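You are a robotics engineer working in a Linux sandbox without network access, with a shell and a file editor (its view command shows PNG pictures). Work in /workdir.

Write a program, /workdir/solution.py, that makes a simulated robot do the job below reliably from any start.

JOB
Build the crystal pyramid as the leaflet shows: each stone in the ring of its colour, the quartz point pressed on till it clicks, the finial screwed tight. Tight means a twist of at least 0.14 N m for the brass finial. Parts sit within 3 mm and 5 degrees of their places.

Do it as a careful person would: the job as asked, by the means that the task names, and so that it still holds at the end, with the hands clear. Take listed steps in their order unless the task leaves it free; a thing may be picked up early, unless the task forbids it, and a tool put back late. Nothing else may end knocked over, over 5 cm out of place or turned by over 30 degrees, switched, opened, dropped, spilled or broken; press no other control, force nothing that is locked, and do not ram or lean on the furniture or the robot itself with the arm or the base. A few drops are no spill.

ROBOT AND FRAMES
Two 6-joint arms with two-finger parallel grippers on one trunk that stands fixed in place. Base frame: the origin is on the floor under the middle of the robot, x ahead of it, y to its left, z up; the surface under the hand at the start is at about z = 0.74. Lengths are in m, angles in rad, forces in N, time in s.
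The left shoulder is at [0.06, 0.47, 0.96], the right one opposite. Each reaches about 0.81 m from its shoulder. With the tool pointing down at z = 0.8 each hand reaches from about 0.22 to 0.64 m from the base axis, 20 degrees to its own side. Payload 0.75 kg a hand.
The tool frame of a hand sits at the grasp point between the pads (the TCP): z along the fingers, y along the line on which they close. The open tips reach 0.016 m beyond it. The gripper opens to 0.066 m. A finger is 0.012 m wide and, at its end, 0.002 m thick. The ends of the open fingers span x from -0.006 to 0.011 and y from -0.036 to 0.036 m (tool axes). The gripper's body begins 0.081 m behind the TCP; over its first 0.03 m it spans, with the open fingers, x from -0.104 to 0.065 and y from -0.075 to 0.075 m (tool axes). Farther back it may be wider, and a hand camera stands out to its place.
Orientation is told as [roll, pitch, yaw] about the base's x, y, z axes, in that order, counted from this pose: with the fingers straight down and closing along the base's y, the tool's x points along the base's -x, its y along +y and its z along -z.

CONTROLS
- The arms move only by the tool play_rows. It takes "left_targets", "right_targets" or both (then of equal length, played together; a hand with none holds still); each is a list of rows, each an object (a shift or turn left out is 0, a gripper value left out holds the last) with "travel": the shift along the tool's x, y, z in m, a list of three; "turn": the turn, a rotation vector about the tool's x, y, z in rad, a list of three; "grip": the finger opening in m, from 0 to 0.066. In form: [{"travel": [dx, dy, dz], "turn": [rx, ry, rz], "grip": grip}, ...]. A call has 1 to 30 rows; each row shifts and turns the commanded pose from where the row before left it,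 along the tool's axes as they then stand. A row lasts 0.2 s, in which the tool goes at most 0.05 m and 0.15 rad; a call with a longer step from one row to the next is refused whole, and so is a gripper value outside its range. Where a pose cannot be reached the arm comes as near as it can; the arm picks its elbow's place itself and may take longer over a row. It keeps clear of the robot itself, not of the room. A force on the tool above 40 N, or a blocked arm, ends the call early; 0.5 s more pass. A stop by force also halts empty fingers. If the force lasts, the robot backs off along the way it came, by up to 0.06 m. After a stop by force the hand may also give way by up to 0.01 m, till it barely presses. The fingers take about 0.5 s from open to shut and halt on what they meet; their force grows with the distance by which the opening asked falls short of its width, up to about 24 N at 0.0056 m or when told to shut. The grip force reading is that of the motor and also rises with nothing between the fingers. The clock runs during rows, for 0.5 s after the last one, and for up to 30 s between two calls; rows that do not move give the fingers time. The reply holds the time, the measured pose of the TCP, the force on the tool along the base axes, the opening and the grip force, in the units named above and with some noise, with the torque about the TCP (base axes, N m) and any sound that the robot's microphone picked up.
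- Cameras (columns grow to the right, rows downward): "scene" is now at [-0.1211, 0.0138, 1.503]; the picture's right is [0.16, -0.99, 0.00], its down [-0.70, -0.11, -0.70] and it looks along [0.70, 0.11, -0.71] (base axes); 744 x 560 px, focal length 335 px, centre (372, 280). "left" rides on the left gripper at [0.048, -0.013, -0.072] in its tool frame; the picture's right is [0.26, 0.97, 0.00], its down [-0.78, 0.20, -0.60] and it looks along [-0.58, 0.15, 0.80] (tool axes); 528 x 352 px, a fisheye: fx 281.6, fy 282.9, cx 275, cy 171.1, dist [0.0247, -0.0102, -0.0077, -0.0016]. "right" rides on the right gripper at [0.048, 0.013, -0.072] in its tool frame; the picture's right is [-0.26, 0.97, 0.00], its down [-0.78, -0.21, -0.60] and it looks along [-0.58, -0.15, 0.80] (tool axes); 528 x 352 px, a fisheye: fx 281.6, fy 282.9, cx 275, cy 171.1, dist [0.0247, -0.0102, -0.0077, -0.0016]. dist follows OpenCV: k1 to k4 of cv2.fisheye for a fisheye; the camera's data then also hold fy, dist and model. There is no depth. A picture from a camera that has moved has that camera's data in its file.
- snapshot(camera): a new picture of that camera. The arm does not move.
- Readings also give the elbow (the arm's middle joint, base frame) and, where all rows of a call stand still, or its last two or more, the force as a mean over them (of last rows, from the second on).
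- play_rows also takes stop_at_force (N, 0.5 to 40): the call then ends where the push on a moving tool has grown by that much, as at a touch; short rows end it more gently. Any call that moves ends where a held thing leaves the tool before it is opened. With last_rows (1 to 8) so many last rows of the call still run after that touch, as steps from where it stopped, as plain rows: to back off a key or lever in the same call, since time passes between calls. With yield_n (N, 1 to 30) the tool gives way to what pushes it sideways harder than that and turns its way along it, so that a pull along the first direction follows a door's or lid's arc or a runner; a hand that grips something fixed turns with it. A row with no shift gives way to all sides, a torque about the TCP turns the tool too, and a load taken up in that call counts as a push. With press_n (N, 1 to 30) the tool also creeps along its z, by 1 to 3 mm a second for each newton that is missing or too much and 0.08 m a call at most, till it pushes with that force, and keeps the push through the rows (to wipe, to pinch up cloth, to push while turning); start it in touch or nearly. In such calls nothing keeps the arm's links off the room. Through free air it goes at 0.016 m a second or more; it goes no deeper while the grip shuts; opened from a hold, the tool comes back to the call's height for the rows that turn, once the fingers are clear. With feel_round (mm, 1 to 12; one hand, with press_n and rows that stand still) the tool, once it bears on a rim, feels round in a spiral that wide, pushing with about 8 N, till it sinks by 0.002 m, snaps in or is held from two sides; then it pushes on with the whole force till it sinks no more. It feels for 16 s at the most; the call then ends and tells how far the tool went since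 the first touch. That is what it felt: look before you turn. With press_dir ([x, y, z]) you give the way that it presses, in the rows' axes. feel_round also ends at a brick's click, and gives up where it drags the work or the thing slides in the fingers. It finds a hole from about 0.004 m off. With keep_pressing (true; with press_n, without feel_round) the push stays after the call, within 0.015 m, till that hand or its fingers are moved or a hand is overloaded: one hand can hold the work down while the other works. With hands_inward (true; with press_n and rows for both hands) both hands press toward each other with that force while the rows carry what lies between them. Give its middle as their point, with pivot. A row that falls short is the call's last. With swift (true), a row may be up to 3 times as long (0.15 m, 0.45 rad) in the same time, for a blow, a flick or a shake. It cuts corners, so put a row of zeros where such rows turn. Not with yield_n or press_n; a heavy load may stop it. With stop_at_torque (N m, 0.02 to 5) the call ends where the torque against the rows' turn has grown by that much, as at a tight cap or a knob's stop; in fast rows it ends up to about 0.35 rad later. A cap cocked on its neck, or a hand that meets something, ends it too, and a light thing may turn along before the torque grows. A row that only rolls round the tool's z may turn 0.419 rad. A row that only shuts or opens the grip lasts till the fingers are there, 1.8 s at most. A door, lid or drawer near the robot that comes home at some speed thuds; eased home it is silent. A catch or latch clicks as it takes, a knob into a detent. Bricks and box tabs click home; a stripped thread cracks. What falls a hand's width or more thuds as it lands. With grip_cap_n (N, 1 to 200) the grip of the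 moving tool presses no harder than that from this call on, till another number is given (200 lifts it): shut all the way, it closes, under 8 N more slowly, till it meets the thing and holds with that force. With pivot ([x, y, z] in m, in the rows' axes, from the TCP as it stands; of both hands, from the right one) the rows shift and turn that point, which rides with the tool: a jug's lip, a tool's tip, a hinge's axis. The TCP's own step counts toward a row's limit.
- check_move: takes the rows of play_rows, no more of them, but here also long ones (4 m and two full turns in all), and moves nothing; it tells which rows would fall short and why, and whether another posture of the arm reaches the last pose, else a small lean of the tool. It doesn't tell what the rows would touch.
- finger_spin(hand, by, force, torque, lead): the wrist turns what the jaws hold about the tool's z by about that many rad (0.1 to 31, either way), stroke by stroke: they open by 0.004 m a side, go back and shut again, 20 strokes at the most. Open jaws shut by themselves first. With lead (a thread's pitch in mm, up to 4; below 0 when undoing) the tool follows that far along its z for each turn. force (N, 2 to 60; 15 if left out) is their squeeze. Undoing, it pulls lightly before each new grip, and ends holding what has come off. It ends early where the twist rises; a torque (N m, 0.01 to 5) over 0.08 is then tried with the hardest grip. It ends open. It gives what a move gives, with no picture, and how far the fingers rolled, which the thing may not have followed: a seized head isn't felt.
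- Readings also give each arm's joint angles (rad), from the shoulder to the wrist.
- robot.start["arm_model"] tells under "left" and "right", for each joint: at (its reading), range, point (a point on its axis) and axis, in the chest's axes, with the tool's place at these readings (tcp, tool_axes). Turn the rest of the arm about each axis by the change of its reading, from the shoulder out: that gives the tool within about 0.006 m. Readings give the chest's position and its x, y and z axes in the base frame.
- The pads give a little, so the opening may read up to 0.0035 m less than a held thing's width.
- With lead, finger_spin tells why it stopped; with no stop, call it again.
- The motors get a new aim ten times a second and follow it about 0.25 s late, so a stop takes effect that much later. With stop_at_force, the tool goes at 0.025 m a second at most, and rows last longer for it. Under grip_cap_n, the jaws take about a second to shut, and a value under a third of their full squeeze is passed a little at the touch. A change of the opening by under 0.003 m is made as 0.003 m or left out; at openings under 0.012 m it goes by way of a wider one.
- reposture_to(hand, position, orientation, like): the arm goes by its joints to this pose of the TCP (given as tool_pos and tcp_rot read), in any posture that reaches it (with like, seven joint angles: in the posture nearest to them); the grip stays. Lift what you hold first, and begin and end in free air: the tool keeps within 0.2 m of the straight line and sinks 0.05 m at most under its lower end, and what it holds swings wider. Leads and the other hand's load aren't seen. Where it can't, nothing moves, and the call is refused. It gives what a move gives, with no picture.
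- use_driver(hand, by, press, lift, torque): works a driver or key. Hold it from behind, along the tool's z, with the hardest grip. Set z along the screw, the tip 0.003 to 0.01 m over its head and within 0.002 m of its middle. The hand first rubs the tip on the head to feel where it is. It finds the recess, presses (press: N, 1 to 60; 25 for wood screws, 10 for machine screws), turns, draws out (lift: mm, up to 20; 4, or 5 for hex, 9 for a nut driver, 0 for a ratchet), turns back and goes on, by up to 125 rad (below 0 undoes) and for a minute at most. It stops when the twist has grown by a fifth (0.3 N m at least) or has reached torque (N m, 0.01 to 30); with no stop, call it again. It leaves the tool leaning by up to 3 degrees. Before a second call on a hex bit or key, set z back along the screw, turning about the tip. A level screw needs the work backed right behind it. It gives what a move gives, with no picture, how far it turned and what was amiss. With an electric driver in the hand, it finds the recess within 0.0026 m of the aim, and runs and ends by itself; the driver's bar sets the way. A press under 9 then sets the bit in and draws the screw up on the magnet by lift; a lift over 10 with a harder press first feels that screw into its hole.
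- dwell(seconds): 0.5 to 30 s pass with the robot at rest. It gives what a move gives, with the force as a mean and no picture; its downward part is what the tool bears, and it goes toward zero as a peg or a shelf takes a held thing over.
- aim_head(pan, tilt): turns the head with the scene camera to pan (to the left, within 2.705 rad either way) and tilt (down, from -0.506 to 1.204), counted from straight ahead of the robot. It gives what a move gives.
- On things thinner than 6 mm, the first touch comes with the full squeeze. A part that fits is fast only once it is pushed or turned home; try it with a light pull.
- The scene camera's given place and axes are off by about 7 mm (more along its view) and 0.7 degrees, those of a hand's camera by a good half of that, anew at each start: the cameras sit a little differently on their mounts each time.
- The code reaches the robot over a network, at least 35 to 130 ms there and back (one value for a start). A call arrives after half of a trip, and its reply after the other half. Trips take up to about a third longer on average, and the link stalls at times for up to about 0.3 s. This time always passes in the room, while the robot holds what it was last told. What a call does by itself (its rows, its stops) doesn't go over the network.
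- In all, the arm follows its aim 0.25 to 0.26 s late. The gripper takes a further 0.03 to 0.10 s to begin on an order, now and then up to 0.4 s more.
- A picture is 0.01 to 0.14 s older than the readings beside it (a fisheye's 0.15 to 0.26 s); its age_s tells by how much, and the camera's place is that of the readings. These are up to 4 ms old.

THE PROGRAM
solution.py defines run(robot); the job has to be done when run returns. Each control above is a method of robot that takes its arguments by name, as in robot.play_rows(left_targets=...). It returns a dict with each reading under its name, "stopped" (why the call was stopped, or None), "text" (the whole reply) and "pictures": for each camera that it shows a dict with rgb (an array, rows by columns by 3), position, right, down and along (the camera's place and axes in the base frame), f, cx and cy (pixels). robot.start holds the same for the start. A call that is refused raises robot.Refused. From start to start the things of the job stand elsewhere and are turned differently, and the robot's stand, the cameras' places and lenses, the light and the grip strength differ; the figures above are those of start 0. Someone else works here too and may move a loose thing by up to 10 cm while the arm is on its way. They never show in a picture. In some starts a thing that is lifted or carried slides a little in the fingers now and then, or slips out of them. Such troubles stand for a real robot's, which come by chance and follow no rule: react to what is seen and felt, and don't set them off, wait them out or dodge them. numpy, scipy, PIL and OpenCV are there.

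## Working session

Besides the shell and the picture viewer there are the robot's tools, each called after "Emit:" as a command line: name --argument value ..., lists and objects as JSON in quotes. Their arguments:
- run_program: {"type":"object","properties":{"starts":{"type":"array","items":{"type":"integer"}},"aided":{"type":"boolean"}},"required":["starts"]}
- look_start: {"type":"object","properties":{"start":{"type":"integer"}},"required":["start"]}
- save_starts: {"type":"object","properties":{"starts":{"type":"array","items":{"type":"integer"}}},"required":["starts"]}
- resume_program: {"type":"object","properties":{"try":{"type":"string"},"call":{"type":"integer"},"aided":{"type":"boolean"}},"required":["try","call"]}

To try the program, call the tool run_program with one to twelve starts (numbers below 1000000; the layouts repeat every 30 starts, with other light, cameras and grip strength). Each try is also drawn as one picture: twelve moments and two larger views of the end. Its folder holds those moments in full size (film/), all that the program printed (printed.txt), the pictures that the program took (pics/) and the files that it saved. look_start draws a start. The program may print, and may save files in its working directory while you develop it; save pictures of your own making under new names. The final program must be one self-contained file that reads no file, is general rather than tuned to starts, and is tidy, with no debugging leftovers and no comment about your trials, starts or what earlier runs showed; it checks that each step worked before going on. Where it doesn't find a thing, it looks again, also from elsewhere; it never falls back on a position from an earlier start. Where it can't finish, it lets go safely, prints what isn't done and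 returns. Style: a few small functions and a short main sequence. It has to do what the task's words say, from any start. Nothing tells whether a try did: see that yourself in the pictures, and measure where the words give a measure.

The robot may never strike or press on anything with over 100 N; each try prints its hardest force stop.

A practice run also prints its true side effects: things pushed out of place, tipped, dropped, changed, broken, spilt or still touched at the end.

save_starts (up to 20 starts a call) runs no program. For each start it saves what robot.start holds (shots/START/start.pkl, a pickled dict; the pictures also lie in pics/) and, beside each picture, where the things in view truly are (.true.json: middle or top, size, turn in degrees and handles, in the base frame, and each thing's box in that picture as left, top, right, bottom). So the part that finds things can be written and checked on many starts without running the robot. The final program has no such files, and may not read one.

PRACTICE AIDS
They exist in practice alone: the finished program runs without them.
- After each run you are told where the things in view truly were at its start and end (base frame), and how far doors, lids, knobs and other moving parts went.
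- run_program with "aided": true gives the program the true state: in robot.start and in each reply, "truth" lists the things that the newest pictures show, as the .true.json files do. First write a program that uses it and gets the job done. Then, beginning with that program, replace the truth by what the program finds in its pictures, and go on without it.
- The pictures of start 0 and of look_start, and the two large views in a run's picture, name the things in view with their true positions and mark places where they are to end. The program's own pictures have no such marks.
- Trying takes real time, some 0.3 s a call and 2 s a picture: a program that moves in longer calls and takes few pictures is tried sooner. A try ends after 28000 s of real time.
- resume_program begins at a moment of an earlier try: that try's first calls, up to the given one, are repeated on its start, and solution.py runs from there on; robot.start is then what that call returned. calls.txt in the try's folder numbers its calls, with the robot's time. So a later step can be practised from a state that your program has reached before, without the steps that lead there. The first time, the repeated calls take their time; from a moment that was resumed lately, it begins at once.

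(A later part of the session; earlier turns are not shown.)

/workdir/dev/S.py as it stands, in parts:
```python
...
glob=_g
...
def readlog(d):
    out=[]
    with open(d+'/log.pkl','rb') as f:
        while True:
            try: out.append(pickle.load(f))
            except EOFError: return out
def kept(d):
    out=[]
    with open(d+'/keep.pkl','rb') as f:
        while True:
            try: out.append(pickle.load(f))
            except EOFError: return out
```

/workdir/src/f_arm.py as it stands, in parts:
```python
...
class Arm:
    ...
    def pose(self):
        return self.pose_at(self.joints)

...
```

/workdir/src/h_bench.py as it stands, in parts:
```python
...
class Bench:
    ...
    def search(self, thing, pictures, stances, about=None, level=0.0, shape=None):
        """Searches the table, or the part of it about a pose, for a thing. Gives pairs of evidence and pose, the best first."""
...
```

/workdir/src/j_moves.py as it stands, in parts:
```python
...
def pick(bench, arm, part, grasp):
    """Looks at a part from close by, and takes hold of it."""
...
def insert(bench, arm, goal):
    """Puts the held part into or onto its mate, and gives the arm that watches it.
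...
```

```bash
cd /workdir && cat dev/n.sh dev/pv.py dev/trace.py dev/restore.py; grep -n "Trouble\|slipped" runs/018_start139/notes.txt | cut -c1-200 | head -30; wc -l runs/018_start139/notes.txt
```

```text
#!/bin/bash
# dev/n.sh run_dir from to [pattern]
awk -v a=${2:-0} -v b=${3:-99999} '($1+0>=a && $1+0<=b)' runs/$1/notes.txt | grep -v "play_rows {[^}]*} {\"[a-z]* joints allow" | grep -v "force on the tool changed by as much" | sed -E 's/"[a-z]+ joints allow a turn[^]]*\],? ?//; s/ +/ /g; s/\[ /[/g; s/\{.stop_at_force.: ([0-9]+)\}/F\1/' | grep -E "${4:-.}" | cut -c1-220 | head -${N:-70}
"""pv.py run numbers... : draws traced fits on the hand pictures"""
import sys; sys.path.insert(0,'/workdir/dev')
from S import *
SH={k:v for k,v in globals().items() if isinstance(v,Shape)}; SH.update(STONE)
def pics_of(d):
    K=kept(d); files=sorted(f for f in glob.glob(d+'/pics/*.png') if 'scene' not in f and not f.split('/')[-1].startswith('000'))
    files.sort(key=lambda f:int(f.split('/')[-1].split('_')[0]))
    P={k[1]:k for k in K if k[0]=='pic'}; F={}
    for k in K:
        if k[0]=='fit': F.setdefault(k[1],[]).append(k)
    return files,P,F,K
def getpic(files,P,n,classify=True):
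    _,num,call,side,pose,mount,opening,mat,joints=P[n]; p=Picture(loadpic(files[n-1]),pose,mount,opening); p.joints=joints; p.side=side
    if mat is not None and classify: p.classify(mat)
    return p
if __name__=='__main__':
    d='/workdir/runs/'+sys.argv[1]; files,P,F,K=pics_of(d); ims=[]; opts=dict(a.split('=') for a in sys.argv[2:] if '=' in a)
    sc=float(opts.get('s',1.5)); box=int(opts.get('box',0))
    for n in [int(a) for a in sys.argv[2:] if '=' not in a]:
        p=getpic(files,P,n,False); last={}
        for f in F.get(n,[]):
            if f[2] not in last or f[5]>last[f[2]][5]-0.02: last[f[2]]=f
            p.pose=f[6]
        items=[(SH[k],f[4]) for k,f in last.items() if not(box and k=='PLINTH' and len(last)>1)]
        im=draw(p,[] if 'raw' in opts and not box else items,box or None,sc,gamma=float(opts.get('g',0.8))); cv2.putText(im,str(n),(5,18),0,0.6,(0,255,255),2); ims.append(im)
    grid(ims,'/tmp/v.png',int(opts.get('c',2)))


# ---- development tracing (not part of the final program)
import pickle as _pk, time as _tm, traceback as _tb
np.set_printoptions(suppress=True, linewidth=250, precision=1)
_D = {'n': 0, 't': 0, 'depth': 0, 'pic': 0, 'bench': None}
def note(*a):
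    with open('notes.txt', 'a') as f: print('%4d %5.0f' % (_D['n'], _D['t']), ' ' * _D['depth'], *[round(float(x), 2) if isinstance(x, (float, np.floating)) else x for x in a], file=f)
def keep(*a):
    with open('keep.pkl', 'ab') as f: _pk.dump(a, f)
class _Log:
    def __init__(s, robot):
        s._r, s.start, s.Refused = robot, robot.start, robot.Refused
        s._put('start', {}, robot.start)
    def _put(s, name, kw, o):
        d = {k: v for k, v in o.items() if k != 'pictures'}; _D['t'] = d.get('t', _D['t'])
        with open('log.pkl', 'ab') as f: _pk.dump((_D['n'], name, kw, d), f)
    def __getattr__(s, name):
        def call(**kw):
            try: o = getattr(s._r, name)(**kw)
            except s.Refused as e: note('REFUSED', name, e); raise
            _D['n'] += 1; s._put(name, kw, o)
            odd = {k: v for k, v in o.items() if not k.startswith(('left_', 'right_', 'chest', 'head pan')) and k not in ('t', 'text', 'pictures', 'truth') and v and 'joints allow' not in k and 'changed by as much' not in str(v) and 'it sank' not in str(v)}
            opts = {k: v for k, v in kw.items() if k in ('press_n', 'feel_round', 'stop_at_force', 'stop_at_torque')}
            if odd and name != 'snapshot': note('>', name, opts, odd)
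            return o
        return call
def _short(x):
    if isinstance(x, (Part, Arm)): return x.name
    if isinstance(x, Plan): return 'plan(%.1f %s %s)' % (x.cost, x.arm and x.arm.name, None if x.grasp is None else round(np.degrees(np.arcsin(-x.grasp[2, 0]))))
    if isinstance(x, np.ndarray) and x.shape == (4, 4): return str(np.round(x[:3, 3] * 1e3).astype(int))
    if isinstance(x, (bool, str)): return str(x)
    return ''
def _wrap(name):
    f = globals()[name]
    def g(*a, **k):
        quiet = False
        if not quiet: note(name, *[s for s in map(_short, a) if s], _short(a[2].pose) if name == 'pick' else '')
        _D['depth'] += 1
        try: r = f(*a, **k)
        except Trouble as e:
            if not hasattr(e, 'told'): note('TROUBLE', e); e.told = 1
            raise
        finally: _D['depth'] -= 1
        if quiet: note(name, _short(r))
        return r
    globals()[name] = g
for _n in TRACED:
    if _n in globals(): _wrap(_n)
_NAMES = {id(v): k for k, v in list(globals().items()) if isinstance(v, Shape)}; _NAMES.update({id(v): k for k, v in STONE.items()})
_fit, _picture, _plumb, _grip, _binit, _search, _check_seat, _solve = fit, Arm.picture, Arm.plumb, Arm.grip, Bench.__init__, Bench.search, Bench.check_seat, solve_offsets
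def fit(pictures, shape, pose, spread, others=(), *a, **k):
    r = _fit(pictures, shape, pose, spread, others, *a, **k); p = pictures[0]
    if len(pictures) <= 3 and hasattr(p, 'number') and id(shape) in _NAMES:
        for p in pictures: keep('fit', getattr(p, 'number', 0), _NAMES[id(shape)], pose, r[0], r[1], p.pose, [(_NAMES.get(id(o.shape)), o.pose) for o in others], spread)
        if getattr(p, 'number', 0) >= _D['pic'] - 1: note('fit', '#%d' % p.number, _NAMES[id(shape)], 'q%.2f' % r[1], 'c%.2f' % colour_match(pictures, shape, r[0], others), screw(inv(pose) @ r[0]) * 1e3)
    return r
def _pic(s):
    p = _picture(s); _D['pic'] += 1; p.number = _D['pic']; keep('pic', p.number, _D['n'], s.side, p.pose, s.mount, s.opening, s.mat, s.joints); return p
def _z(s): return (s.load.pose[2, 3] - TABLE) * 1e3 if s.load else ((s.pose @ PAD)[2, 3] - TABLE) * 1e3
def _pl(s, goal, step=0.02, **k):
    r = _plumb(s, goal, step, **k); miss = (s.pose @ PAD - goal @ PAD)[:3, 3] * 1e3
    keep('plumb', _D['n'], s.side, goal, s.pose, step, k, r)
    if k: note('touch', 'MET' if r else '', miss, 'z', _z(s), np.array(s.reply[s.name + '_ft_force']))
    return r
def _pressing(name):
    f = getattr(Arm, name)
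    def g(s, *a, **k):
        before = s.pose; r = f(s, *a, **k)
        note('pressed' if name != 'roll' else 'rolled', name, a, r or '', (s.pose - before)[:3, 3] * 1e3, 'z', _z(s), np.array(s.reply[s.name + '_ft_force']), 'j6 %.2f T %.2f gf %.0f' % (s.joints[5], s.reply[s.name + '_torque'][2], s.reply[s.name + '_gripper_force']), s.heard); return r
    setattr(Arm, name, g)
for _n in ('feel', 'push', 'roll'): _pressing(_n)
def _gr(s, o, *a, **k):
    r = _grip(s, o, *a, **k)
    if o == 0: note('grip', s.opening * 1e3)
    return r
def _bi(s, robot): _binit(s, robot); _D['bench'] = s
def _se(s, thing, *a, **k):
    r = _search(s, thing, *a, **k); note('search', thing.name, k.get('level', ''), *['%.2f@%s%s' % (e, _short(p), '' if p[2, 2] > 0.7 else 'L') for e, p in r]); return r
def _ins(s, part, *a):
    _check_seat(s, part, *a)
    note('check_seat', part.name, 'FITTED' if part.fitted else 'SEATED' if part.seated else 'NONE' if part.pose is None else 'LOOSE', '' if part.pose is None else screw(inv(s.plinth.pose @ part.seat) @ part.pose) * 1e3)
_near = Bench.near_seat
def _ns(s, part, seat, pictures, *a):
    r = _near(s, part, seat, pictures, *a)
    if a and r is not None: note('gap', (r[2, 3] - (s.plinth.pose @ part.seat)[2, 3]) * 1e3)
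    return r
Bench.near_seat = _ns
def solve_offsets(arms, sightings, plinths):
    r = _solve(arms, sightings, plinths); E = np.array([screw(inv(a.pose_at(j) @ a.lens @ seen) @ r[k]) for a, j, k, seen, _ in sightings]) * 1e3
    note('solved', len(sightings), 'rms', np.sqrt((E ** 2).mean(0)), 'lens', np.array([norm((a.lens - a.mount)[:3, 3]) * 1e3 for a in arms])); return r
Arm.picture, Arm.plumb, Arm.grip, Bench.__init__, Bench.search, Bench.check_seat = _pic, _pl, _gr, _bi, _se, _ins
def _plan_note(name):
    f = getattr(Planner, name)
    def g(s, *a, **k):
        r = f(s, *a, **k); note(name, s.part.name, 'ideal' if k else '', _short(r)); return r
    setattr(Planner, name, g)
for _n in ('seating', 'resting', 'sliding'): _plan_note(_n)
def _state():
    b = _D['bench']
    return dict(bench={k: v for k, v in b.__dict__.items() if k not in ('robot', 'arms', 'plinth', 'rack', 'parts', 'sightings', 'roof')},
                arms=[{k: v for k, v in a.__dict__.items() if k not in ('robot', 'reply', 'load')} for a in b.arms],
                parts=[{k: v for k, v in p.__dict__.items() if k in ('pose', 'last_rest', 'shunned', 'fitted', 'fast', 'seated')} for p in [b.plinth, b.rack] + b.parts],
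                sightings=[(s[0].side, *s[1:]) for s in b.sightings])
def _checkpoint(name):
    f = globals()[name]
    def g(*a, **k): keep('state', _D['n'], name, _short(a[-1]), _state()); return f(*a, **k)
    globals()[name] = g
for _n in ('fit_part', 'take_stock'): _checkpoint(_n)
_run = run
def run(robot):
    try: _run(_Log(robot))
    except Exception: note(_tb.format_exc()); print(_tb.format_exc()[-300:])
    keep('state', _D['n'], 'end', '', _state()); note('END cpu', _tm.process_time())
import sys; sys.path.insert(0,'/workdir/dev')
from S import *
import dry
def restore(d,call):
    K=[k for k in kept(d) if k[0]=='state']; k=[k for k in K if k[1]<=call][-1]; st=k[4]; print(k[1:4])
    r=dry.R(); r.start=readlog(d)[0][3]; b=Bench(r); b.__dict__.update(st['bench'])
    for a,x in zip(b.arms,st['arms']): a.__dict__.update(x)
    for p,x in zip([b.plinth,b.rack]+b.parts,st['parts']):
        p.__dict__.update(x)
        if 'seated' not in x: p.seated=p.fitted
    return b
if __name__=='__main__':
    b=restore('/workdir/runs/015_start92',454)
    p=[p for p in b.parts if not p.fitted][0]; print(p.name, inv(b.plinth.pose)@p.pose*1e3, b.plinth.pose[:3,3])
    P=Planner(b,p); arm=b.arms[0]; sp=P.space(arm,SPARE_TO_TAKE)
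    names=['clutter']+[t.name for t in b.things(p)]+['table']
    for extra,grip in P.grips(arm):
        best=[]
        for t in turns(24):
            pose=p.pose@t@grip
            if abs(pose[2,1])>0.35 or pose[2,2]>-0.5: continue
            g=sp.gaps_on_the_way(pose); best.append((round(g.min()*1e3,1),names[g.argmin()],round(arm.slack(pose),2)))
        print(round(np.degrees(np.arcsin(-grip[2,0]))),round(extra,1),best)
    dry.topview(b,out='/tmp/v.png')
579: 427   820    TROUBLE the purple stone has slipped out of the fingers
1142: 735  1419    TROUBLE the pyramid frame has slipped out of the fingers
1848 runs/018_start139/notes.txt
```

View /workdir/runs/018_start139/film.png

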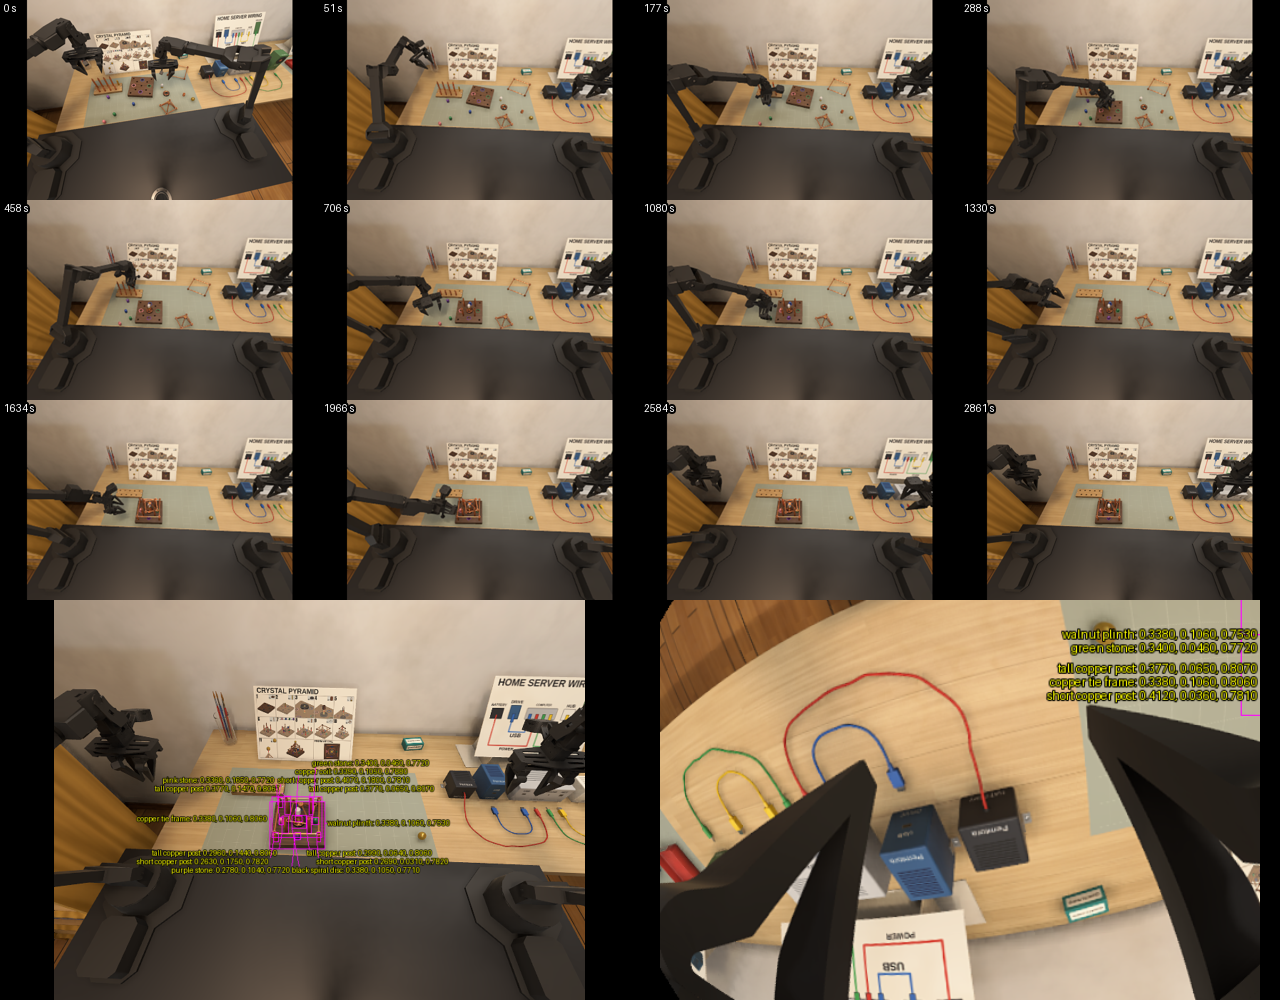

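```bash
cd /workdir && N=120 dev/n.sh 018_start139 715 830 | grep -v " fit #" | cut -c1-200 | head -90
```

```text
 716 1382 touch [0.3 -0.1 0. ] z 74.47 [0.1 0.6 -0.7]
 717 1384 touch MET [-0.1 1.6 5.6] z 60.58 [-0.8 -1.9 3.2]
 722 1391 check_seat tie frame FITTED [-0.4 0.9 -0.5 0.2 -5.7 4.1]
 722 1391 fit_part pyramid frame 
 722 1391 seating pyramid frame ideal plan(0.7 left 0)
 722 1391 seating pyramid frame plan(3.3 left 30)
 722 1391 pick left pyramid frame [0 4 72] [279 -138 740]
 730 1407 touch [-0.2 -0.5 0.9] z 67.35 [0.3 -0.3 1.4]
 731 1409 touch [-0.4 0.8 -1.5] z 59.97 [0.4 0.5 1.3]
 732 1410 grip 16.8
 733 1412 insert left [340 107 850] 
 735 1419 > play_rows {} {'stopped': 'stopped in row 16 (left hand): the held thing left the tool; the commanded pose is now the measured one', 'stopped in row 16 (left hand)': 'the held thing left th
 735 1419 TROUBLE the pyramid frame has slipped out of the fingers
 735 1419 put_aside left 
 735 1419 put_aside right 
 735 1419 take_stock 
 735 1419 look_around 
 756 1468 inspect 
 762 1484 check_seat quartz point SEATED [2.8 -1.5 0.4 13.5 47.7 0. ]
 762 1484 check_seat tall post SEATED [0.2 0.2 0.3 -25.2 -42.5 0. ]
 762 1484 check_seat tall post FITTED [-0.1 -0. 0. -1.6 -6.8 -0. ]
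 762 1484 check_seat tall post FITTED [-0.6 -0. 0.1 -0.6 -2.2 0. ]
 762 1484 check_seat tall post SEATED [0.5 0.1 0.1 -0.5 -56.7 0. ]
 762 1484 check_seat blue stone FITTED [-0.1 0.1 0. -1.5 -0.5 -0. ]
 762 1484 check_seat pink stone FITTED [0.4 -0.3 0.6 -1.3 3.5 0. ]
 762 1484 check_seat purple stone FITTED [-0.8 0.5 0.8 -5.5 -5.7 0. ]
```

```bash
cd /workdir && N=2000 dev/n.sh 018_start139 756 1000 | grep -v " fit #" | cut -c1-170 | head -120; grep -n " fit #" runs/018_start139/notes.txt | awk '$2+0>=756 && $2+0<=764' | cut -c1-120 | head -3
```

```text
 756 1468 inspect 
 762 1484 check_seat quartz point SEATED [2.8 -1.5 0.4 13.5 47.7 0. ]
 762 1484 check_seat tall post SEATED [0.2 0.2 0.3 -25.2 -42.5 0. ]
 762 1484 check_seat tall post FITTED [-0.1 -0. 0. -1.6 -6.8 -0. ]
 762 1484 check_seat tall post FITTED [-0.6 -0. 0.1 -0.6 -2.2 0. ]
 762 1484 check_seat tall post SEATED [0.5 0.1 0.1 -0.5 -56.7 0. ]
 762 1484 check_seat blue stone FITTED [-0.1 0.1 0. -1.5 -0.5 -0. ]
 762 1484 check_seat pink stone FITTED [0.4 -0.3 0.6 -1.3 3.5 0. ]
 762 1484 check_seat purple stone FITTED [-0.8 0.5 0.8 -5.5 -5.7 0. ]
 762 1484 check_seat green stone NONE 
 762 1484 check_seat tie frame FITTED [-0.5 0.3 0.3 1.4 -7.9 0.9]
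 762 1484 look_for green stone 
 762 1484 inspect 
 769 1516 check_seat green stone NONE 
 769 1516 search green stone 0.44@[798 -350 749]L 0.38@[789 -353 742] 0.35@[777 -352 749]L 0.31@[793 -425 742]
 769 1516 search green stone 0.03 0.34@[798 -431 768]L 0.29@[753 -356 792]L 0.26@[345 31 766]L 0.22@[767 -323 767]L
 802 1588 look_for pyramid frame 
 802 1588 inspect 
 809 1608 check_seat pyramid frame NONE 
 809 1608 search pyramid frame 0.07@[699 -12 741] 0.05@[660 -8 739] 0.04@[395 601 741] 0.02@[434 557 739]
 809 1608 search pyramid frame 0.03 0.18@[371 66 764] 0.17@[375 127 766] 0.16@[373 92 769] 0.14@[329 74 767]
 846 1700 fit_part quartz point 
 846 1700 straighten quartz point 
 846 1700 seating quartz point plan(4.2 left 0)
 846 1700 pick left quartz point [-1 -1 30] [342 104 802]
 852 1714 check_seat quartz point FITTED [0. 0. 0. 0. 0. 0.]
 855 1721 touch [7.4 1.8 5. ] z 89.53 [1.4 2.8 7.6]
 856 1722 touch MET [8.1 5.6 2.9] z 82.38 [1.3 0.2 -0.6]
 857 1723 grip 3.0
 858 1725 TROUBLE the quartz point is not in the fingers
 858 1725 put_aside left 
 858 1725 put_aside right 
 858 1725 take_stock 
 858 1725 look_around 
 879 1771 inspect 
 885 1787 check_seat quartz point SEATED [2.6 -2.4 0.1 26.7 39.5 0. ]
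 885 1787 check_seat tall post SEATED [0.2 -0.1 0.3 -18.7 -25.4 -0. ]
 885 1787 check_seat tall post FITTED [-0. 0.6 -0. 2.4 -5. 0. ]
 885 1787 check_seat tall post FITTED [-0.3 0.2 -0.1 1.4 -2.9 0. ]
 885 1787 check_seat tall post SEATED [0.4 0.4 0.2 36.2 -42.9 -0. ]
 885 1787 check_seat blue stone FITTED [0.3 -0.3 -0.3 0.6 1.9 -0. ]
 885 1787 check_seat pink stone FITTED [0.1 0. 0.7 0.6 -0.2 0. ]
 885 1787 check_seat purple stone FITTED [-0.7 0.6 0.8 -3.3 -3.7 -0. ]
 885 1787 check_seat tie frame FITTED [-0.9 0.3 0.3 2.8 -6.1 -0.2]
 885 1787 look_for green stone 
 885 1787 inspect 
 892 1818 check_seat green stone NONE 
 892 1818 search green stone 0.46@[797 -351 749]L 0.41@[789 -353 742] 0.40@[789 -353 742] 0.33@[792 -424 743]
 892 1818 search green stone 0.03 0.31@[753 -355 792]L 0.29@[785 -324 760]L 0.22@[768 -324 762]L 0.20@[344 33 768]L
 921 1884 look_for pyramid frame 
 921 1884 inspect 
 929 1904 check_seat pyramid frame NONE 
 929 1904 search pyramid frame 0.07@[698 -8 740] 0.05@[660 -8 739] 0.03@[425 605 741] 0.02@[427 569 739]
 929 1904 search pyramid frame 0.03 0.17@[368 67 765] 0.16@[372 89 768] 0.15@[375 128 766] 0.13@[331 72 770]
 961 1989 fit_part quartz point 
 961 1989 straighten quartz point 
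 961 1989 seating quartz point plan(4.2 left 0)
 961 1989 pick left quartz point [1 -1 30] [341 106 802]
 965 1994 check_seat quartz point FITTED [0. 0. 0. 0. 0. 0.]
 968 1999 touch MET [0.3 -2.2 33.9] z 118.41 [-1.6 2.1 4.3]
 968 1999 TROUBLE the fingers do not get down to the quartz point
 968 1999 put_aside left 
 968 1999 put_aside right 
 968 1999 take_stock 
 968 1999 look_around 
 989 2046 inspect 
 995 2062 check_seat quartz point SEATED [2.6 -2.6 -0.3 39.3 38.5 -0. ]
 995 2062 check_seat tall post SEATED [0.3 0.3 -0.1 -34.2 -38.3 -0. ]
 995 2062 check_seat tall post FITTED [0.1 0.3 -0.3 -0.3 -2.6 -0. ]
 995 2062 check_seat tall post FITTED [-0. 0.1 -0.5 4.3 -3.6 -0. ]
 995 2062 check_seat tall post SEATED [0.1 0.2 -0.1 10.9 -38.6 -0. ]
 995 2062 check_seat blue stone FITTED [0.1 0.2 -0.3 -3.9 1. 0. ]
 995 2062 check_seat pink stone FITTED [0.1 0.2 0.9 -3.5 -1.2 0. ]
 995 2062 check_seat purple stone FITTED [-0.8 0.6 0.8 0.4 -3.4 0. ]
 995 2062 check_seat tie frame FITTED [-0.7 0.3 0.1 8.1 -10.5 0.5]
 995 2062 look_for green stone 
 995 2062 inspect 
1148: 762  1484    fit #170 PLINTH q0.83 c0.76 [ 1.6 -0.6 -0.  -0.2 -0.3  9.6]
1149: 762  1484    fit #170 QUARTZ q0.68 c0.51 [ 2.8 -1.5  0.3 12.8 46.4  0.1]
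1150: 762  1484    fit #170 QUARTZ q0.70 c0.51 [ 2.8 -1.5  0.4 13.5 47.7  0. ]
```

```bash
cd /workdir && python3 dev/pv.py 018_start139 170 171 172 169 s=1.3 c=2 raw=1 && echo ok
```

```text
ok
```

View /tmp/v.png

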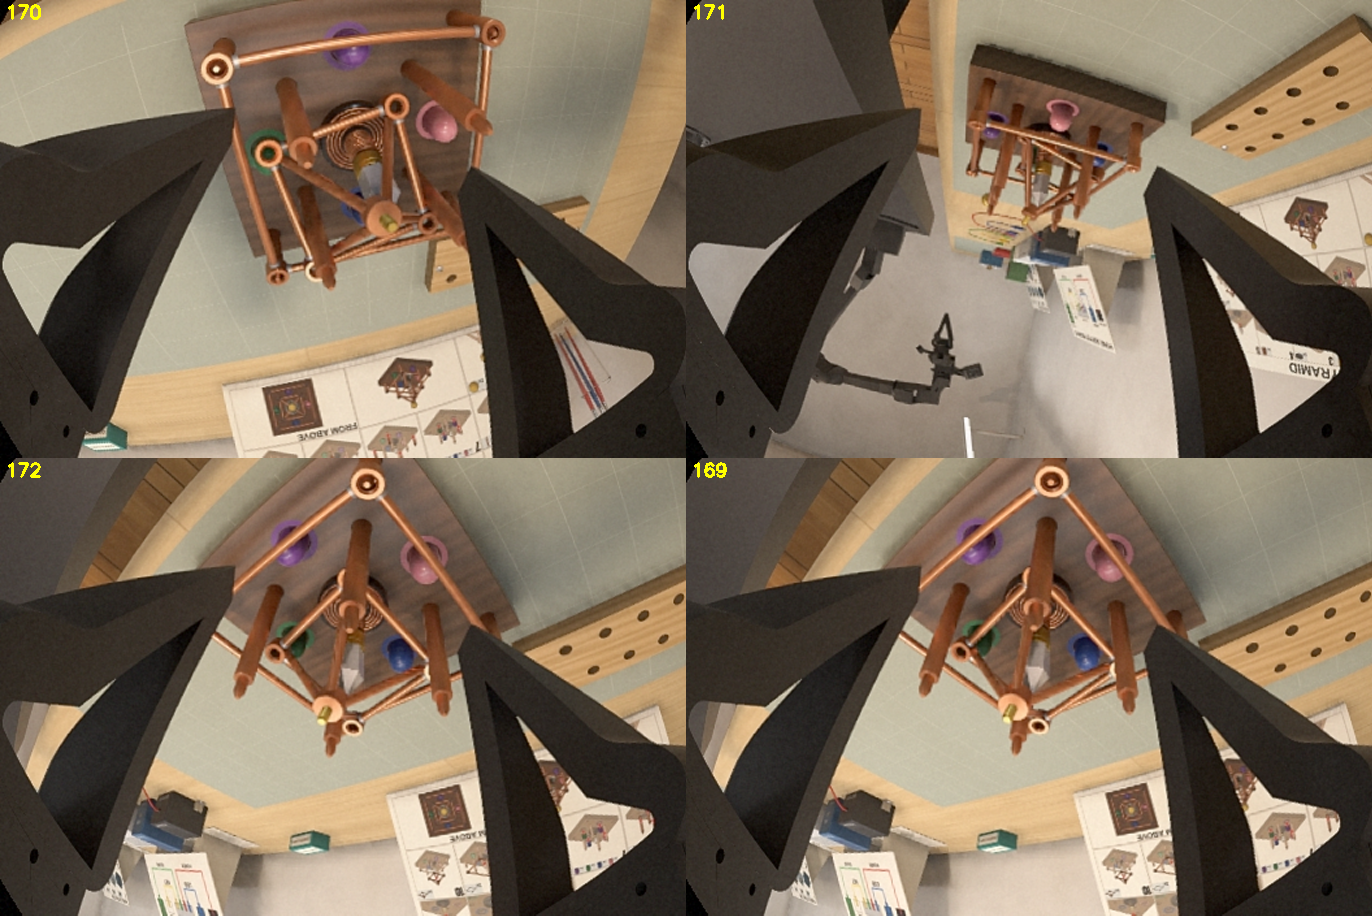

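```bash
cd /workdir && grep -n "TROUBLE" runs/018_start127/notes.txt | cut -c1-150; N=3000 dev/n.sh 018_start127 0 9999 | grep -v " fit #\|check_seat\|put_aside\|look_around\|inspect\|take_stock" | awk '/fit_part tie/{f=1} f' | cut -c1-150 | head -100
```

```text
464: 416   813    TROUBLE the purple stone sits askew in the fingers
930: 659  1268    TROUBLE the tie frame has slipped out of the fingers
1008: 707  1392    TROUBLE the tie frame has moved
1081: 748  1490    TROUBLE the tie frame has slipped out of the fingers
1162: 804  1632    TROUBLE the tie frame has slipped out of the fingers
1259: 858  1772    TROUBLE the tie frame has slipped out of the fingers
1342: 917  1920     TROUBLE the tie frame has slipped out of the fingers
 647 1236 fit_part tie frame 
 647 1236 seating tie frame ideal plan(3.0 left 0)
 647 1236 seating tie frame plan(4.3 right 11)
 647 1236 pick right tie frame [-72 -73 17] [560 -217 740]
 655 1262 touch [-2.2 0.7 -0.8] z 7.97 [-2. -0.9 1.5]
 656 1264 touch MET [-1.3 0.4 3.6] z 7.36 [-2.2 -0.6 4.8]
 657 1264 grip 17.7
 658 1267 insert right [304 112 800] 
 659 1268 > play_rows {} {'stopped': 'stopped in row 4 (right hand): the held thing left the tool; the commanded pose is now the measured one', 'stopp
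 659 1268 TROUBLE the tie frame has slipped out of the fingers
 686 1335 look_for tie frame 
 692 1358 search tie frame 0.68@[554 -201 740]
 692 1358 search tie frame 0.03 0.43@[555 -201 740] 0.13@[547 -182 746] 0.06@[314 -491 767] 0.06@[314 -550 752]
 702 1384 fit_part tie frame 
 702 1384 seating tie frame ideal plan(2.9 left 0)
 702 1384 seating tie frame plan(5.0 right 11)
 702 1384 pick right tie frame [-73 -72 17] [552 -203 740]
 707 1392 search tie frame 0.62@[594 -257 739]
 707 1392 TROUBLE the tie frame has moved
 734 1458 fit_part tie frame 
 734 1458 seating tie frame ideal plan(2.9 left 0)
 734 1458 seating tie frame plan(5.7 right 11)
 734 1458 pick right tie frame [-72 73 17] [594 -257 739]
 743 1483 touch [0. -0.4 -0.1] z 7.53 [-4.3 -4. 2.4]
 744 1484 touch [0.2 -0.5 4.7] z 7.42 [-7.3 -4.4 8.6]
 745 1485 touch MET [0.3 -0.3 4.8] z 7.51 [-2.3 -2.8 1.7]
 746 1486 grip 17.5
 747 1488 insert right [304 112 800] 
 748 1490 > play_rows {} {'stopped': 'stopped in row 4 (right hand): the held thing left the tool; the commanded pose is now the measured one', 'stopp
 748 1490 TROUBLE the tie frame has slipped out of the fingers
 776 1559 look_for tie frame 
 782 1583 search tie frame 0.69@[600 -275 740]
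 782 1583 search tie frame 0.03 0.45@[600 -275 740] 0.24@[597 -268 743] 0.06@[315 -548 753] 0.06@[313 -490 765]
 792 1613 fit_part tie frame 
 792 1613 seating tie frame ideal plan(2.9 left 0)
 792 1613 seating tie frame plan(6.3 right -11)
 792 1613 pick right tie frame [-70 -75 17] [598 -276 740]
 800 1626 touch [-2.5 -0.4 -1.4] z 7.76 [-3.5 0.1 1.8]
 801 1627 touch MET [1.5 0.5 2.1] z 6.23 [-2.3 -0.2 0.6]
 802 1628 grip 17.5
 803 1630 insert right [304 113 800] 
 804 1632 > play_rows {} {'stopped': 'stopped in row 4 (right hand): the held thing left the tool; the commanded pose is now the measured one', 'stopp
 804 1632 TROUBLE the tie frame has slipped out of the fingers
 831 1696 look_for tie frame 
 837 1723 search tie frame 0.65@[593 -256 739]
 837 1723 search tie frame 0.03 0.43@[593 -256 739] 0.15@[585 -242 745] 0.05@[317 -548 754] 0.05@[316 -480 768]
 847 1753 fit_part tie frame 
 847 1753 seating tie frame ideal plan(2.9 left 0)
 847 1753 seating tie frame plan(6.8 right 11)
 847 1753 pick right tie frame [-73 72 17] [591 -256 740]
 854 1766 touch [-0.6 -0.5 -0.7] z 8.82 [0.7 -0.5 1.3]
 855 1767 touch MET [0.6 0. 2.7] z 7.27 [-1. 0.1 2.6]
 856 1768 grip 17.3
 857 1770 insert right [304 113 800] 
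 858 1772 > play_rows {} {'stopped': 'stopped in row 5 (right hand): the held thing left the tool; the commanded pose is now the measured one', 'stopp
 858 1772 TROUBLE the tie frame has slipped out of the fingers
 885 1837 look_for tie frame 
 891 1860 search tie frame 0.69@[590 -272 740]
 891 1860 search tie frame 0.03 0.50@[590 -272 740] 0.16@[583 -256 746] 0.05@[315 -484 769] 0.05@[316 -546 754]
 901 1887 fit_part tie frame 
 901 1887 seating tie frame ideal plan(2.9 left 0)
 901 1887 seating tie frame plan(9.0 right -11)
 901 1887 ferry tie frame 
 901 1887 resting tie frame plan(5.9 right 0)
 901 1887 pick right tie frame [-74 -71 17] [589 -273 740]
 910 1907 touch [-1.4 -1. -1.4] z 7.1 [-0.1 -0.4 2.4]
 911 1908 touch MET [-1.7 -1.1 2.3] z 5.79 [-4.3 -1.2 3.4]
 912 1909 grip 17.8
 913 1911 set_down right [494 27 740] 
 917 1920 > play_rows {} {'stopped': 'stopped in row 2 (right hand): the held thing left the tool; the commanded pose is now the measured one', 'stopp
 917 1920 TROUBLE the tie frame has slipped out of the fingers
 919 1928 END cpu 317.63
```

```bash
cd /workdir && cat > dev/slips.py <<'EOF'
import sys; sys.path.insert(0,'/workdir/dev')
from S import *
import re
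for d in sorted(sum([glob.glob('/workdir/runs/%s_start*'%r) for r in sys.argv[1:]],[])):
    L={l[0]:l for l in readlog(d)}; lines=open(d+'/notes.txt').read().split('\n'); pick=None; gf=[]
    for l in lines:
        w=l.split()
        if len(w)>3 and w[2]=='pick': pick=(int(w[0]),w[3],' '.join(x for x in w[4:6] if not x.startswith('[')))
        if len(w)>3 and w[2]=='grip' and pick: g=int(w[0]); gf.append(L[g][3][pick[1]+'_gripper_force'])
        if 'slipped out' in l and 'TROUBLE' in l:
            n=int(w[0]); a=pick[1]; o=L[n][3]; rows=L[n][2].get(a+'_targets',[]); m=re.search(r'row (\d+)',o['stopped'] or '')
            k=int(m.group(1)) if m else -1
            sp=[round(norm(r['travel'])*1e3) for r in rows]
            print(d[-12:],pick[2][:14].ljust(14),a[0],'calls',n-g,'dt %.1f'%(o['t']-L[g][3]['t']),'row',k,'/',len(rows),sp[max(k-3,0):k+1],'w',[round(L[j][3][a+'_width']*1e3,1) for j in range(g,n+1) if a+'_width' in L[j][3]][:6],'gf %.0f'%L[g][3][a+'_gripper_force'],'z %.0f'%(o[a+'_tool_pos'][2]*1e3-740))
    print(d[-12:],'picks',len(gf),'grip force %.1f'%np.median(gf))
EOF
python3 dev/slips.py 015 017 018 2>&1 | cut -c1-170
```

```text
015_start103 blue stone     l calls 3 dt 6.9 row 8 / 30 [6, 6, 7, 8] w [18.3, 18.3, 18.3, 0.0] gf 29 z 151
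015_start103 tie frame      r calls 3 dt 7.1 row 4 / 18 [14, 23, 15, 15] w [17.5, 17.5, 17.5, 0.0] gf 29 z 171
015_start103 tie frame      r calls 3 dt 9.2 row 14 / 16 [34, 28, 21, 13] w [17.5, 17.5, 17.5, 0.0] gf 29 z 168
015_start103 picks 26 grip force 29.0
015_start106 quartz point   l calls 5 dt 11.7 row 3 / 3 [14, 10, 4] w [17.9, 17.9, 17.8, 17.8, 17.8, 0.0] gf 32 z 48
015_start106 picks 10 grip force 32.0
015_start110 picks 29 grip force 33.0
015_start114 picks 23 grip force 32.9
015_start118 picks 34 grip force 32.9
/015_start90 picks 25 grip force 33.0
/015_start91 picks 13 grip force 33.0
/015_start92 picks 13 grip force 28.0
/015_start95 picks 23 grip force 33.0
/015_start99 picks 24 grip force 33.0
017_start123 picks 40 grip force 33.0
017_start124 picks 12 grip force 33.0
017_start126 picks 37 grip force 24.0
017_start127 picks 10 grip force 22.1
017_start128 picks 38 grip force 21.0
017_start130 picks 35 grip force 33.0
017_start131 picks 37 grip force 28.9
017_start132 picks 33 grip force 33.1
017_start134 picks 35 grip force 32.9
017_start135 pink stone     l calls 3 dt 5.8 row 5 / 11 [24, 30, 35, 36] w [18.3, 18.3, 18.3, 0.0] gf 30 z 113
017_start135 green stone    l calls 5 dt 10.5 row 5 / 6 [16, 13, 8, 3] w [18.3, 18.3, 18.3, 18.3, 18.3, 0.0] gf 30 z 91
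017_start135 picks 37 grip force 30.1
017_start137 picks 34 grip force 31.0
017_start138 picks 36 grip force 30.9
018_start124 purple stone   l calls 3 dt 9.6 row 20 / 30 [7, 7, 8, 8] w [18.3, 18.3, 18.3, 0.0] gf 33 z 171
018_start124 picks 40 grip force 33.1
018_start127 tie frame      r calls 2 dt 3.5 row 4 / 11 [19, 18, 17, 16] w [17.7, 16.3, 0.0] gf 22 z 99
018_start127 tie frame      r calls 2 dt 3.7 row 4 / 19 [20, 20, 19, 19] w [17.5, 16.4, 0.0] gf 22 z 103
018_start127 tie frame      r calls 2 dt 3.5 row 4 / 11 [19, 19, 17, 16] w [17.5, 16.3, 0.0] gf 22 z 96
018_start127 tie frame      r calls 2 dt 3.7 row 5 / 11 [18, 17, 16, 14] w [17.3, 16.1, 0.0] gf 22 z 119
018_start127 tie frame      r calls 5 dt 11.3 row 2 / 2 [8, 3] w [17.8, 17.7, 17.7, 17.7, 17.8, 0.0] gf 22 z 204
018_start127 picks 25 grip force 22.1
018_start139 purple stone   l calls 3 dt 6.8 row 7 / 18 [12, 14, 14, 15] w [18.5, 18.5, 18.5, 0.0] gf 33 z 176
018_start139 pyramid frame  l calls 3 dt 9.4 row 16 / 16 [12, 7, 3] w [16.8, 16.2, 16.2, 0.0] gf 33 z 207
018_start139 picks 26 grip force 33.0
018_start141 picks 33 grip force 33.0
018_start142 picks 33 grip force 32.1
018_start143 picks 38 grip force 30.0
018_start145 picks 34 grip force 33.0
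018_start146 picks 33 grip force 27.9
018_start147 green stone    l calls 5 dt 12.2 row 5 / 5 [14, 9, 3] w [18.2, 18.2, 18.2, 18.2, 18.2, 0.0] gf 33 z 102
018_start147 pyramid frame  r calls 6 dt 15.1 row 4 / 4 [16, 11, 4] w [17.1, 17.1, 17.1, 17.1, 17.1, 17.1] gf 33 z 106
018_start147 pyramid frame  l calls 2 dt 4.7 row 9 / 9 [9, 5, 2] w [17.1, 17.1, 0.0] gf 33 z 205
018_start147 picks 40 grip force 33.0
018_start149 tie frame      l calls 5 dt 16.5 row 11 / 30 [5, 5, 4, 4] w [16.8, 15.8, 15.8, 15.8, 15.8, 0.0] gf 33 z 186
018_start149 tie frame      l calls 5 dt 16.5 row 13 / 18 [21, 19, 17, 14] w [17.6, 17.6, 17.6, 17.6, 17.6, 0.0] gf 33 z 166
018_start149 picks 39 grip force 33.0
018_start154 pink stone     l calls 23 dt 37.2 row 12 / 12 [1, 1, 0] w [18.4, 18.4, 18.4, 18.4, 18.4, 18.4] gf 28 z 74
018_start154 finial         l calls 16 dt 13.3 row 1 / 1 [0] w [26.0, 26.0, 26.0, 26.0, 26.0, 25.6] gf 28 z 204
018_start154 picks 41 grip force 28.1
018_start157 picks 35 grip force 33.0
```

```bash
cd /workdir && cat > dev/ties.py <<'EOF'
import sys; sys.path.insert(0,'/workdir/dev')
from S import *
import re
for d in sorted(sum([glob.glob('/workdir/runs/%s_start*'%r) for r in sys.argv[1:]],[])):
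    L={l[0]:l for l in readlog(d)}; lines=open(d+'/notes.txt').read().split('\n'); K=kept(d); PL={k[1]:k for k in K if k[0]=='plumb'}
    for i,l in enumerate(lines):
        w=l.split()
        if len(w)>4 and w[2]=='pick' and w[4]=='tie':
            a=w[3]; g=None; out=''; z=''; fits=[]; tie=None
            for m in lines[i+1:]:
                v=m.split()
                if len(v)<3: break
                if v[2]=='touch' and g is None: z=m.split(' z ')[1].split()[0]; last=int(v[0]); miss=re.search(r'\[(.*?)\]',m).group(1)
                if v[2]=='grip' and g is None: g=int(v[0])
                if 'TROUBLE' in m: out=m.split('TROUBLE')[1][-22:]; e=int(v[0]); break
                if v[2] in('pick','check_seat') and g: out=' '.join(v[2:6]); e=int(v[0]); break
            if g is None: continue
            goal=PL[last][3]; pose=PL[last][4]
            ws=[round(L[j][3][a+'_width']*1e3,1) for j in range(g,e+1) if a+'_width' in L[j][3]]; ws=[x for x in ws if x<20]
            print(d[-12:].replace('start',''),a[0],'gf%.0f'%L[g][3][a+'_gripper_force'],'tilt %5.1f lean %5.1f'%(np.degrees(pose[2,0]),np.degrees(pose[2,1])),'z',z[:3],'miss',' '.join(miss.split()),'w',ws[:3],ws[-1],out)
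EOF
python3 dev/ties.py 015 017 018 2>&1 | cut -c1-170
```

```text
015_103 r gf29 tilt   0.1 lean -10.4 z 6.2 miss -0.6 0.3 0.9 w [17.5, 17.5, 17.5] 0.0 ped out of the fingers
015_103 r gf29 tilt   0.4 lean  10.2 z 6.1 miss -1.6 -0.7 0.6 w [17.5, 17.5, 17.5] 0.0 ped out of the fingers
015_103 r gf29 tilt  -0.6 lean  12.4 z 21. miss -0.8 -1. -1.8 w [18.3, 18.3, 17.9] 17.9 pick right pyramid frame
015_110 r gf33 tilt  -0.1 lean   5.4 z 7.7 miss -0.4 -1. 1.9 w [17.5, 17.5, 17.5] 17.5 pick left tie frame
015_110 l gf33 tilt -11.3 lean -10.7 z 8.7 miss 0. -1.6 3.1 w [16.8, 16.4, 16.4] 16.4 pick right pyramid frame
015_114 r gf33 tilt  11.5 lean  10.3 z 10. miss -0.1 -0.3 4.9 w [16.2, 16.2, 16.2] 16.2 pick left pyramid frame
015_118 r gf33 tilt  -0.0 lean   5.4 z 4.9 miss -0.7 0.2 -0.5 w [17.4, 17.4, 17.4] 17.4 pick left tie frame
015_118 l gf33 tilt  11.1 lean  10.6 z 7.6 miss 0.6 -0.4 1.7 w [17.9, 17.6, 17.6] 17.6 pick right pyramid frame
/015_90 r gf33 tilt   0.3 lean  10.8 z 8.4 miss -1.9 -0. 3. w [17.7, 17.7, 17.7] 17.7 pick right pyramid frame
/015_95 r gf33 tilt  -0.0 lean -10.5 z 7.4 miss -0.2 0.3 1.1 w [17.6, 17.6, 17.6] 17.6 pick right pyramid frame
/015_99 r gf33 tilt   0.1 lean   5.3 z 4.3 miss -1.5 -0.6 -1.2 w [17.4, 17.4, 17.4] 17.4 pick left tie frame
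/015_99 l gf33 tilt   0.1 lean -10.7 z 9.2 miss 0.7 -1.1 3.6 w [17.6, 17.6, 17.6] 17.6 pick left pyramid frame
017_123 r gf33 tilt  11.1 lean  10.8 z 6.9 miss -0.3 -1. 0.4 w [16.6, 16.4, 16.4] 16.3 check_seat tie frame LOOSE
017_123 l gf33 tilt  -0.4 lean -12.2 z 61. miss 0.5 -0.2 0.4 w [18.5, 18.5, 18.5] 18.5 check_seat tie frame FITTED
017_126 r gf24 tilt   0.2 lean  10.7 z 8.3 miss 0.5 0.5 2.6 w [17.8, 17.7, 17.7] 17.8 check_seat tie frame SEATED
017_126 l gf24 tilt  -0.1 lean -10.6 z 64. miss -0.4 -1. -0.4 w [18.1, 18.1] 18.1 check_seat tie frame SEATED
017_126 l gf24 tilt  11.0 lean  10.7 z 63. miss -0.5 0.8 -0.5 w [19.0, 19.0] 19.0 check_seat tie frame FITTED
017_128 r gf21 tilt   0.0 lean   5.5 z 5.8 miss -0.5 -0. 0.1 w [17.7, 17.7, 17.7] 17.7 pick left tie frame
017_128 l gf21 tilt   0.0 lean  10.7 z 6.3 miss 1. -0.8 1.3 w [18.0, 17.9, 17.9] 17.9 check_seat tie frame FITTED
017_130 r gf33 tilt  -0.4 lean -10.4 z 6.3 miss 0.6 0.9 1.7 w [17.8, 17.8, 17.8] 17.7 check_seat tie frame FITTED
017_131 r gf29 tilt  -0.1 lean -10.7 z 7.8 miss 1.2 0.5 2.6 w [17.8, 17.8, 17.8] 17.8 check_seat tie frame SEATED
Traceback (most recent call last):
  File "/workdir/dev/ties.py", line 20, in <module>
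    print(d[-12:].replace('start',''),a[0],'gf%.0f'%L[g][3][a+'_gripper_force'],'tilt %5.1f lean %5.1f'%(np.degrees(pose[2,0]),np.degrees(pose[2,1])),'z',z[:3],'miss',' '
                                                                                                                                                                          
IndexError: list index out of range
```

```bash
cd /workdir && sed -i "s/ws\[:3\],ws\[-1\],out/ws[:3],ws[-1:],out/" dev/ties.py && python3 dev/ties.py 017 018 2>&1 | tail -n +10 | cut -c1-150
```

```text
017_131 l gf29 tilt  -1.0 lean -10.2 z 65. miss 0. 0.5 0.3 w [] [] check_seat tie frame SEATED
017_131 l gf29 tilt  -0.7 lean  10.4 z 63. miss -1.7 0.8 -0.9 w [18.5, 18.5] [18.5] check_seat tie frame FITTED
017_132 r gf33 tilt  11.5 lean  10.2 z 8.6 miss -1.5 0.4 2.7 w [17.3, 15.6, 15.6] [15.6] check_seat tie frame FITTED
017_134 r gf33 tilt   0.1 lean  10.4 z 9.7 miss 0.1 -1.5 4.1 w [17.5, 17.5, 17.5] [17.5] check_seat tie frame LOOSE
017_134 l gf33 tilt   0.1 lean -11.8 z 62. miss 0. -0.4 0.2 w [18.4, 18.1, 18.1] [18.1] check_seat tie frame FITTED
017_135 r gf30 tilt  11.4 lean  10.4 z 8.3 miss -0.5 0.3 2.8 w [17.4, 15.8, 15.8] [15.5] check_seat tie frame FITTED
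017_137 r gf31 tilt  -0.1 lean -10.6 z 6.7 miss -0.1 0.9 1.2 w [17.8, 17.6, 17.6] [17.6] check_seat tie frame FITTED
017_138 r gf31 tilt  -0.1 lean -11.0 z 8.1 miss 1.1 -0.6 2.9 w [17.6, 17.6, 17.6] [17.6] check_seat tie frame FITTED
018_124 r gf33 tilt  11.5 lean  10.0 z 7.8 miss -0.8 -0.3 1.3 w [16.7, 16.1, 16.1] [16.1] check_seat tie frame FITTED
018_127 r gf22 tilt -11.3 lean -10.3 z 7.3 miss -1.3 0.4 3.6 w [17.7, 16.3, 0.0] [0.0] ped out of the fingers
018_127 r gf22 tilt -11.4 lean  10.3 z 7.5 miss 0.3 -0.3 4.8 w [17.5, 16.4, 0.0] [0.0] ped out of the fingers
018_127 r gf22 tilt  11.0 lean  10.6 z 6.2 miss 1.5 0.5 2.1 w [17.5, 16.3, 0.0] [0.0] ped out of the fingers
018_127 r gf22 tilt -11.1 lean -10.6 z 7.2 miss 0.6 0. 2.7 w [17.3, 16.1, 0.0] [0.0] ped out of the fingers
018_127 r gf22 tilt  -0.4 lean -10.2 z 5.7 miss -1.7 -1.1 2.3 w [17.8, 17.7, 17.7] [0.0] ped out of the fingers
018_139 r gf33 tilt  -0.1 lean  11.0 z 9.1 miss 2.2 0.7 3.2 w [17.8, 17.5, 17.5] [17.5] check_seat tie frame FITTED
018_141 r gf33 tilt   0.3 lean  10.3 z 8.0 miss -1.1 -1. 2.3 w [17.8, 17.5, 17.5] [17.5] check_seat tie frame FITTED
018_142 r gf32 tilt  -0.1 lean  10.8 z 8.2 miss 1.1 0.7 2.8 w [17.8, 17.6, 17.6] [17.6] check_seat tie frame FITTED
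018_143 r gf30 tilt  -0.3 lean  10.6 z 6.4 miss -0.2 0.6 0.9 w [17.9, 17.5, 17.5] [17.5] check_seat tie frame FITTED
018_145 r gf33 tilt   0.2 lean -10.5 z 7.3 miss 0.2 -1.4 2. w [17.5, 17.5, 17.5] [17.5] check_seat tie frame FITTED
018_146 r gf28 tilt   0.1 lean -10.3 z 8.0 miss -1.1 0.9 2.6 w [17.7, 17.7, 17.7] [17.7] check_seat tie frame FITTED
018_147 r gf33 tilt  11.3 lean  10.6 z 7.4 miss -0.1 1.6 2.1 w [17.3, 15.8, 15.8] [15.8] check_seat tie frame LOOSE
018_147 l gf33 tilt  -0.4 lean -11.7 z 62. miss -0.1 -0.1 -0.9 w [18.2, 18.2, 18.2] [18.2] check_seat tie frame FITTED
018_149 r gf34 tilt -11.7 lean  10.8 z 8.5 miss 2.8 0.3 3.3 w [17.6, 17.5, 16.5] [16.1] pick left tie frame
018_149 l gf33 tilt  11.4 lean  10.1 z 10. miss -1.1 1.5 3.6 w [16.8, 15.8, 15.8] [0.0] ped out of the fingers
018_149 l gf33 tilt  -6.8 lean  -9.6 z 31. miss 0.1 0.5 0.8 w [17.9, 17.9, 18.3] [17.4] th is not where it was
018_149 l gf33 tilt  -0.1 lean  10.4 z 8.3 miss -0.5 0.2 2.2 w [17.6, 17.6, 17.6] [0.0] ped out of the fingers
018_149 l gf33 tilt   2.9 lean  14.0 z 21. miss 0.7 -1.1 0.9 w [18.5, 18.3, 18.3] [18.3] check_seat tie frame FITTED
018_154 r gf28 tilt  11.1 lean  10.7 z 10. miss 1.2 -0.1 3.6 w [17.2, 15.6, 15.6] [15.6] check_seat tie frame FITTED
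018_157 r gf33 tilt   0.0 lean  10.3 z 6.3 miss -0.4 0.1 1.1 w [17.4, 17.4, 17.4] [17.4] check_seat tie frame FITTED
018_157 r gf33 tilt  -1.2 lean -10.6 z 64. miss 0.2 -0.1 -1.2 w [18.3, 18.3] [18.3] check_seat tie frame SEATED
018_157 l gf33 tilt  11.4 lean  11.6 z 64. miss -0.3 -0.2 0.7 w [18.3, 18.3] [18.3] check_seat tie frame FITTED
```

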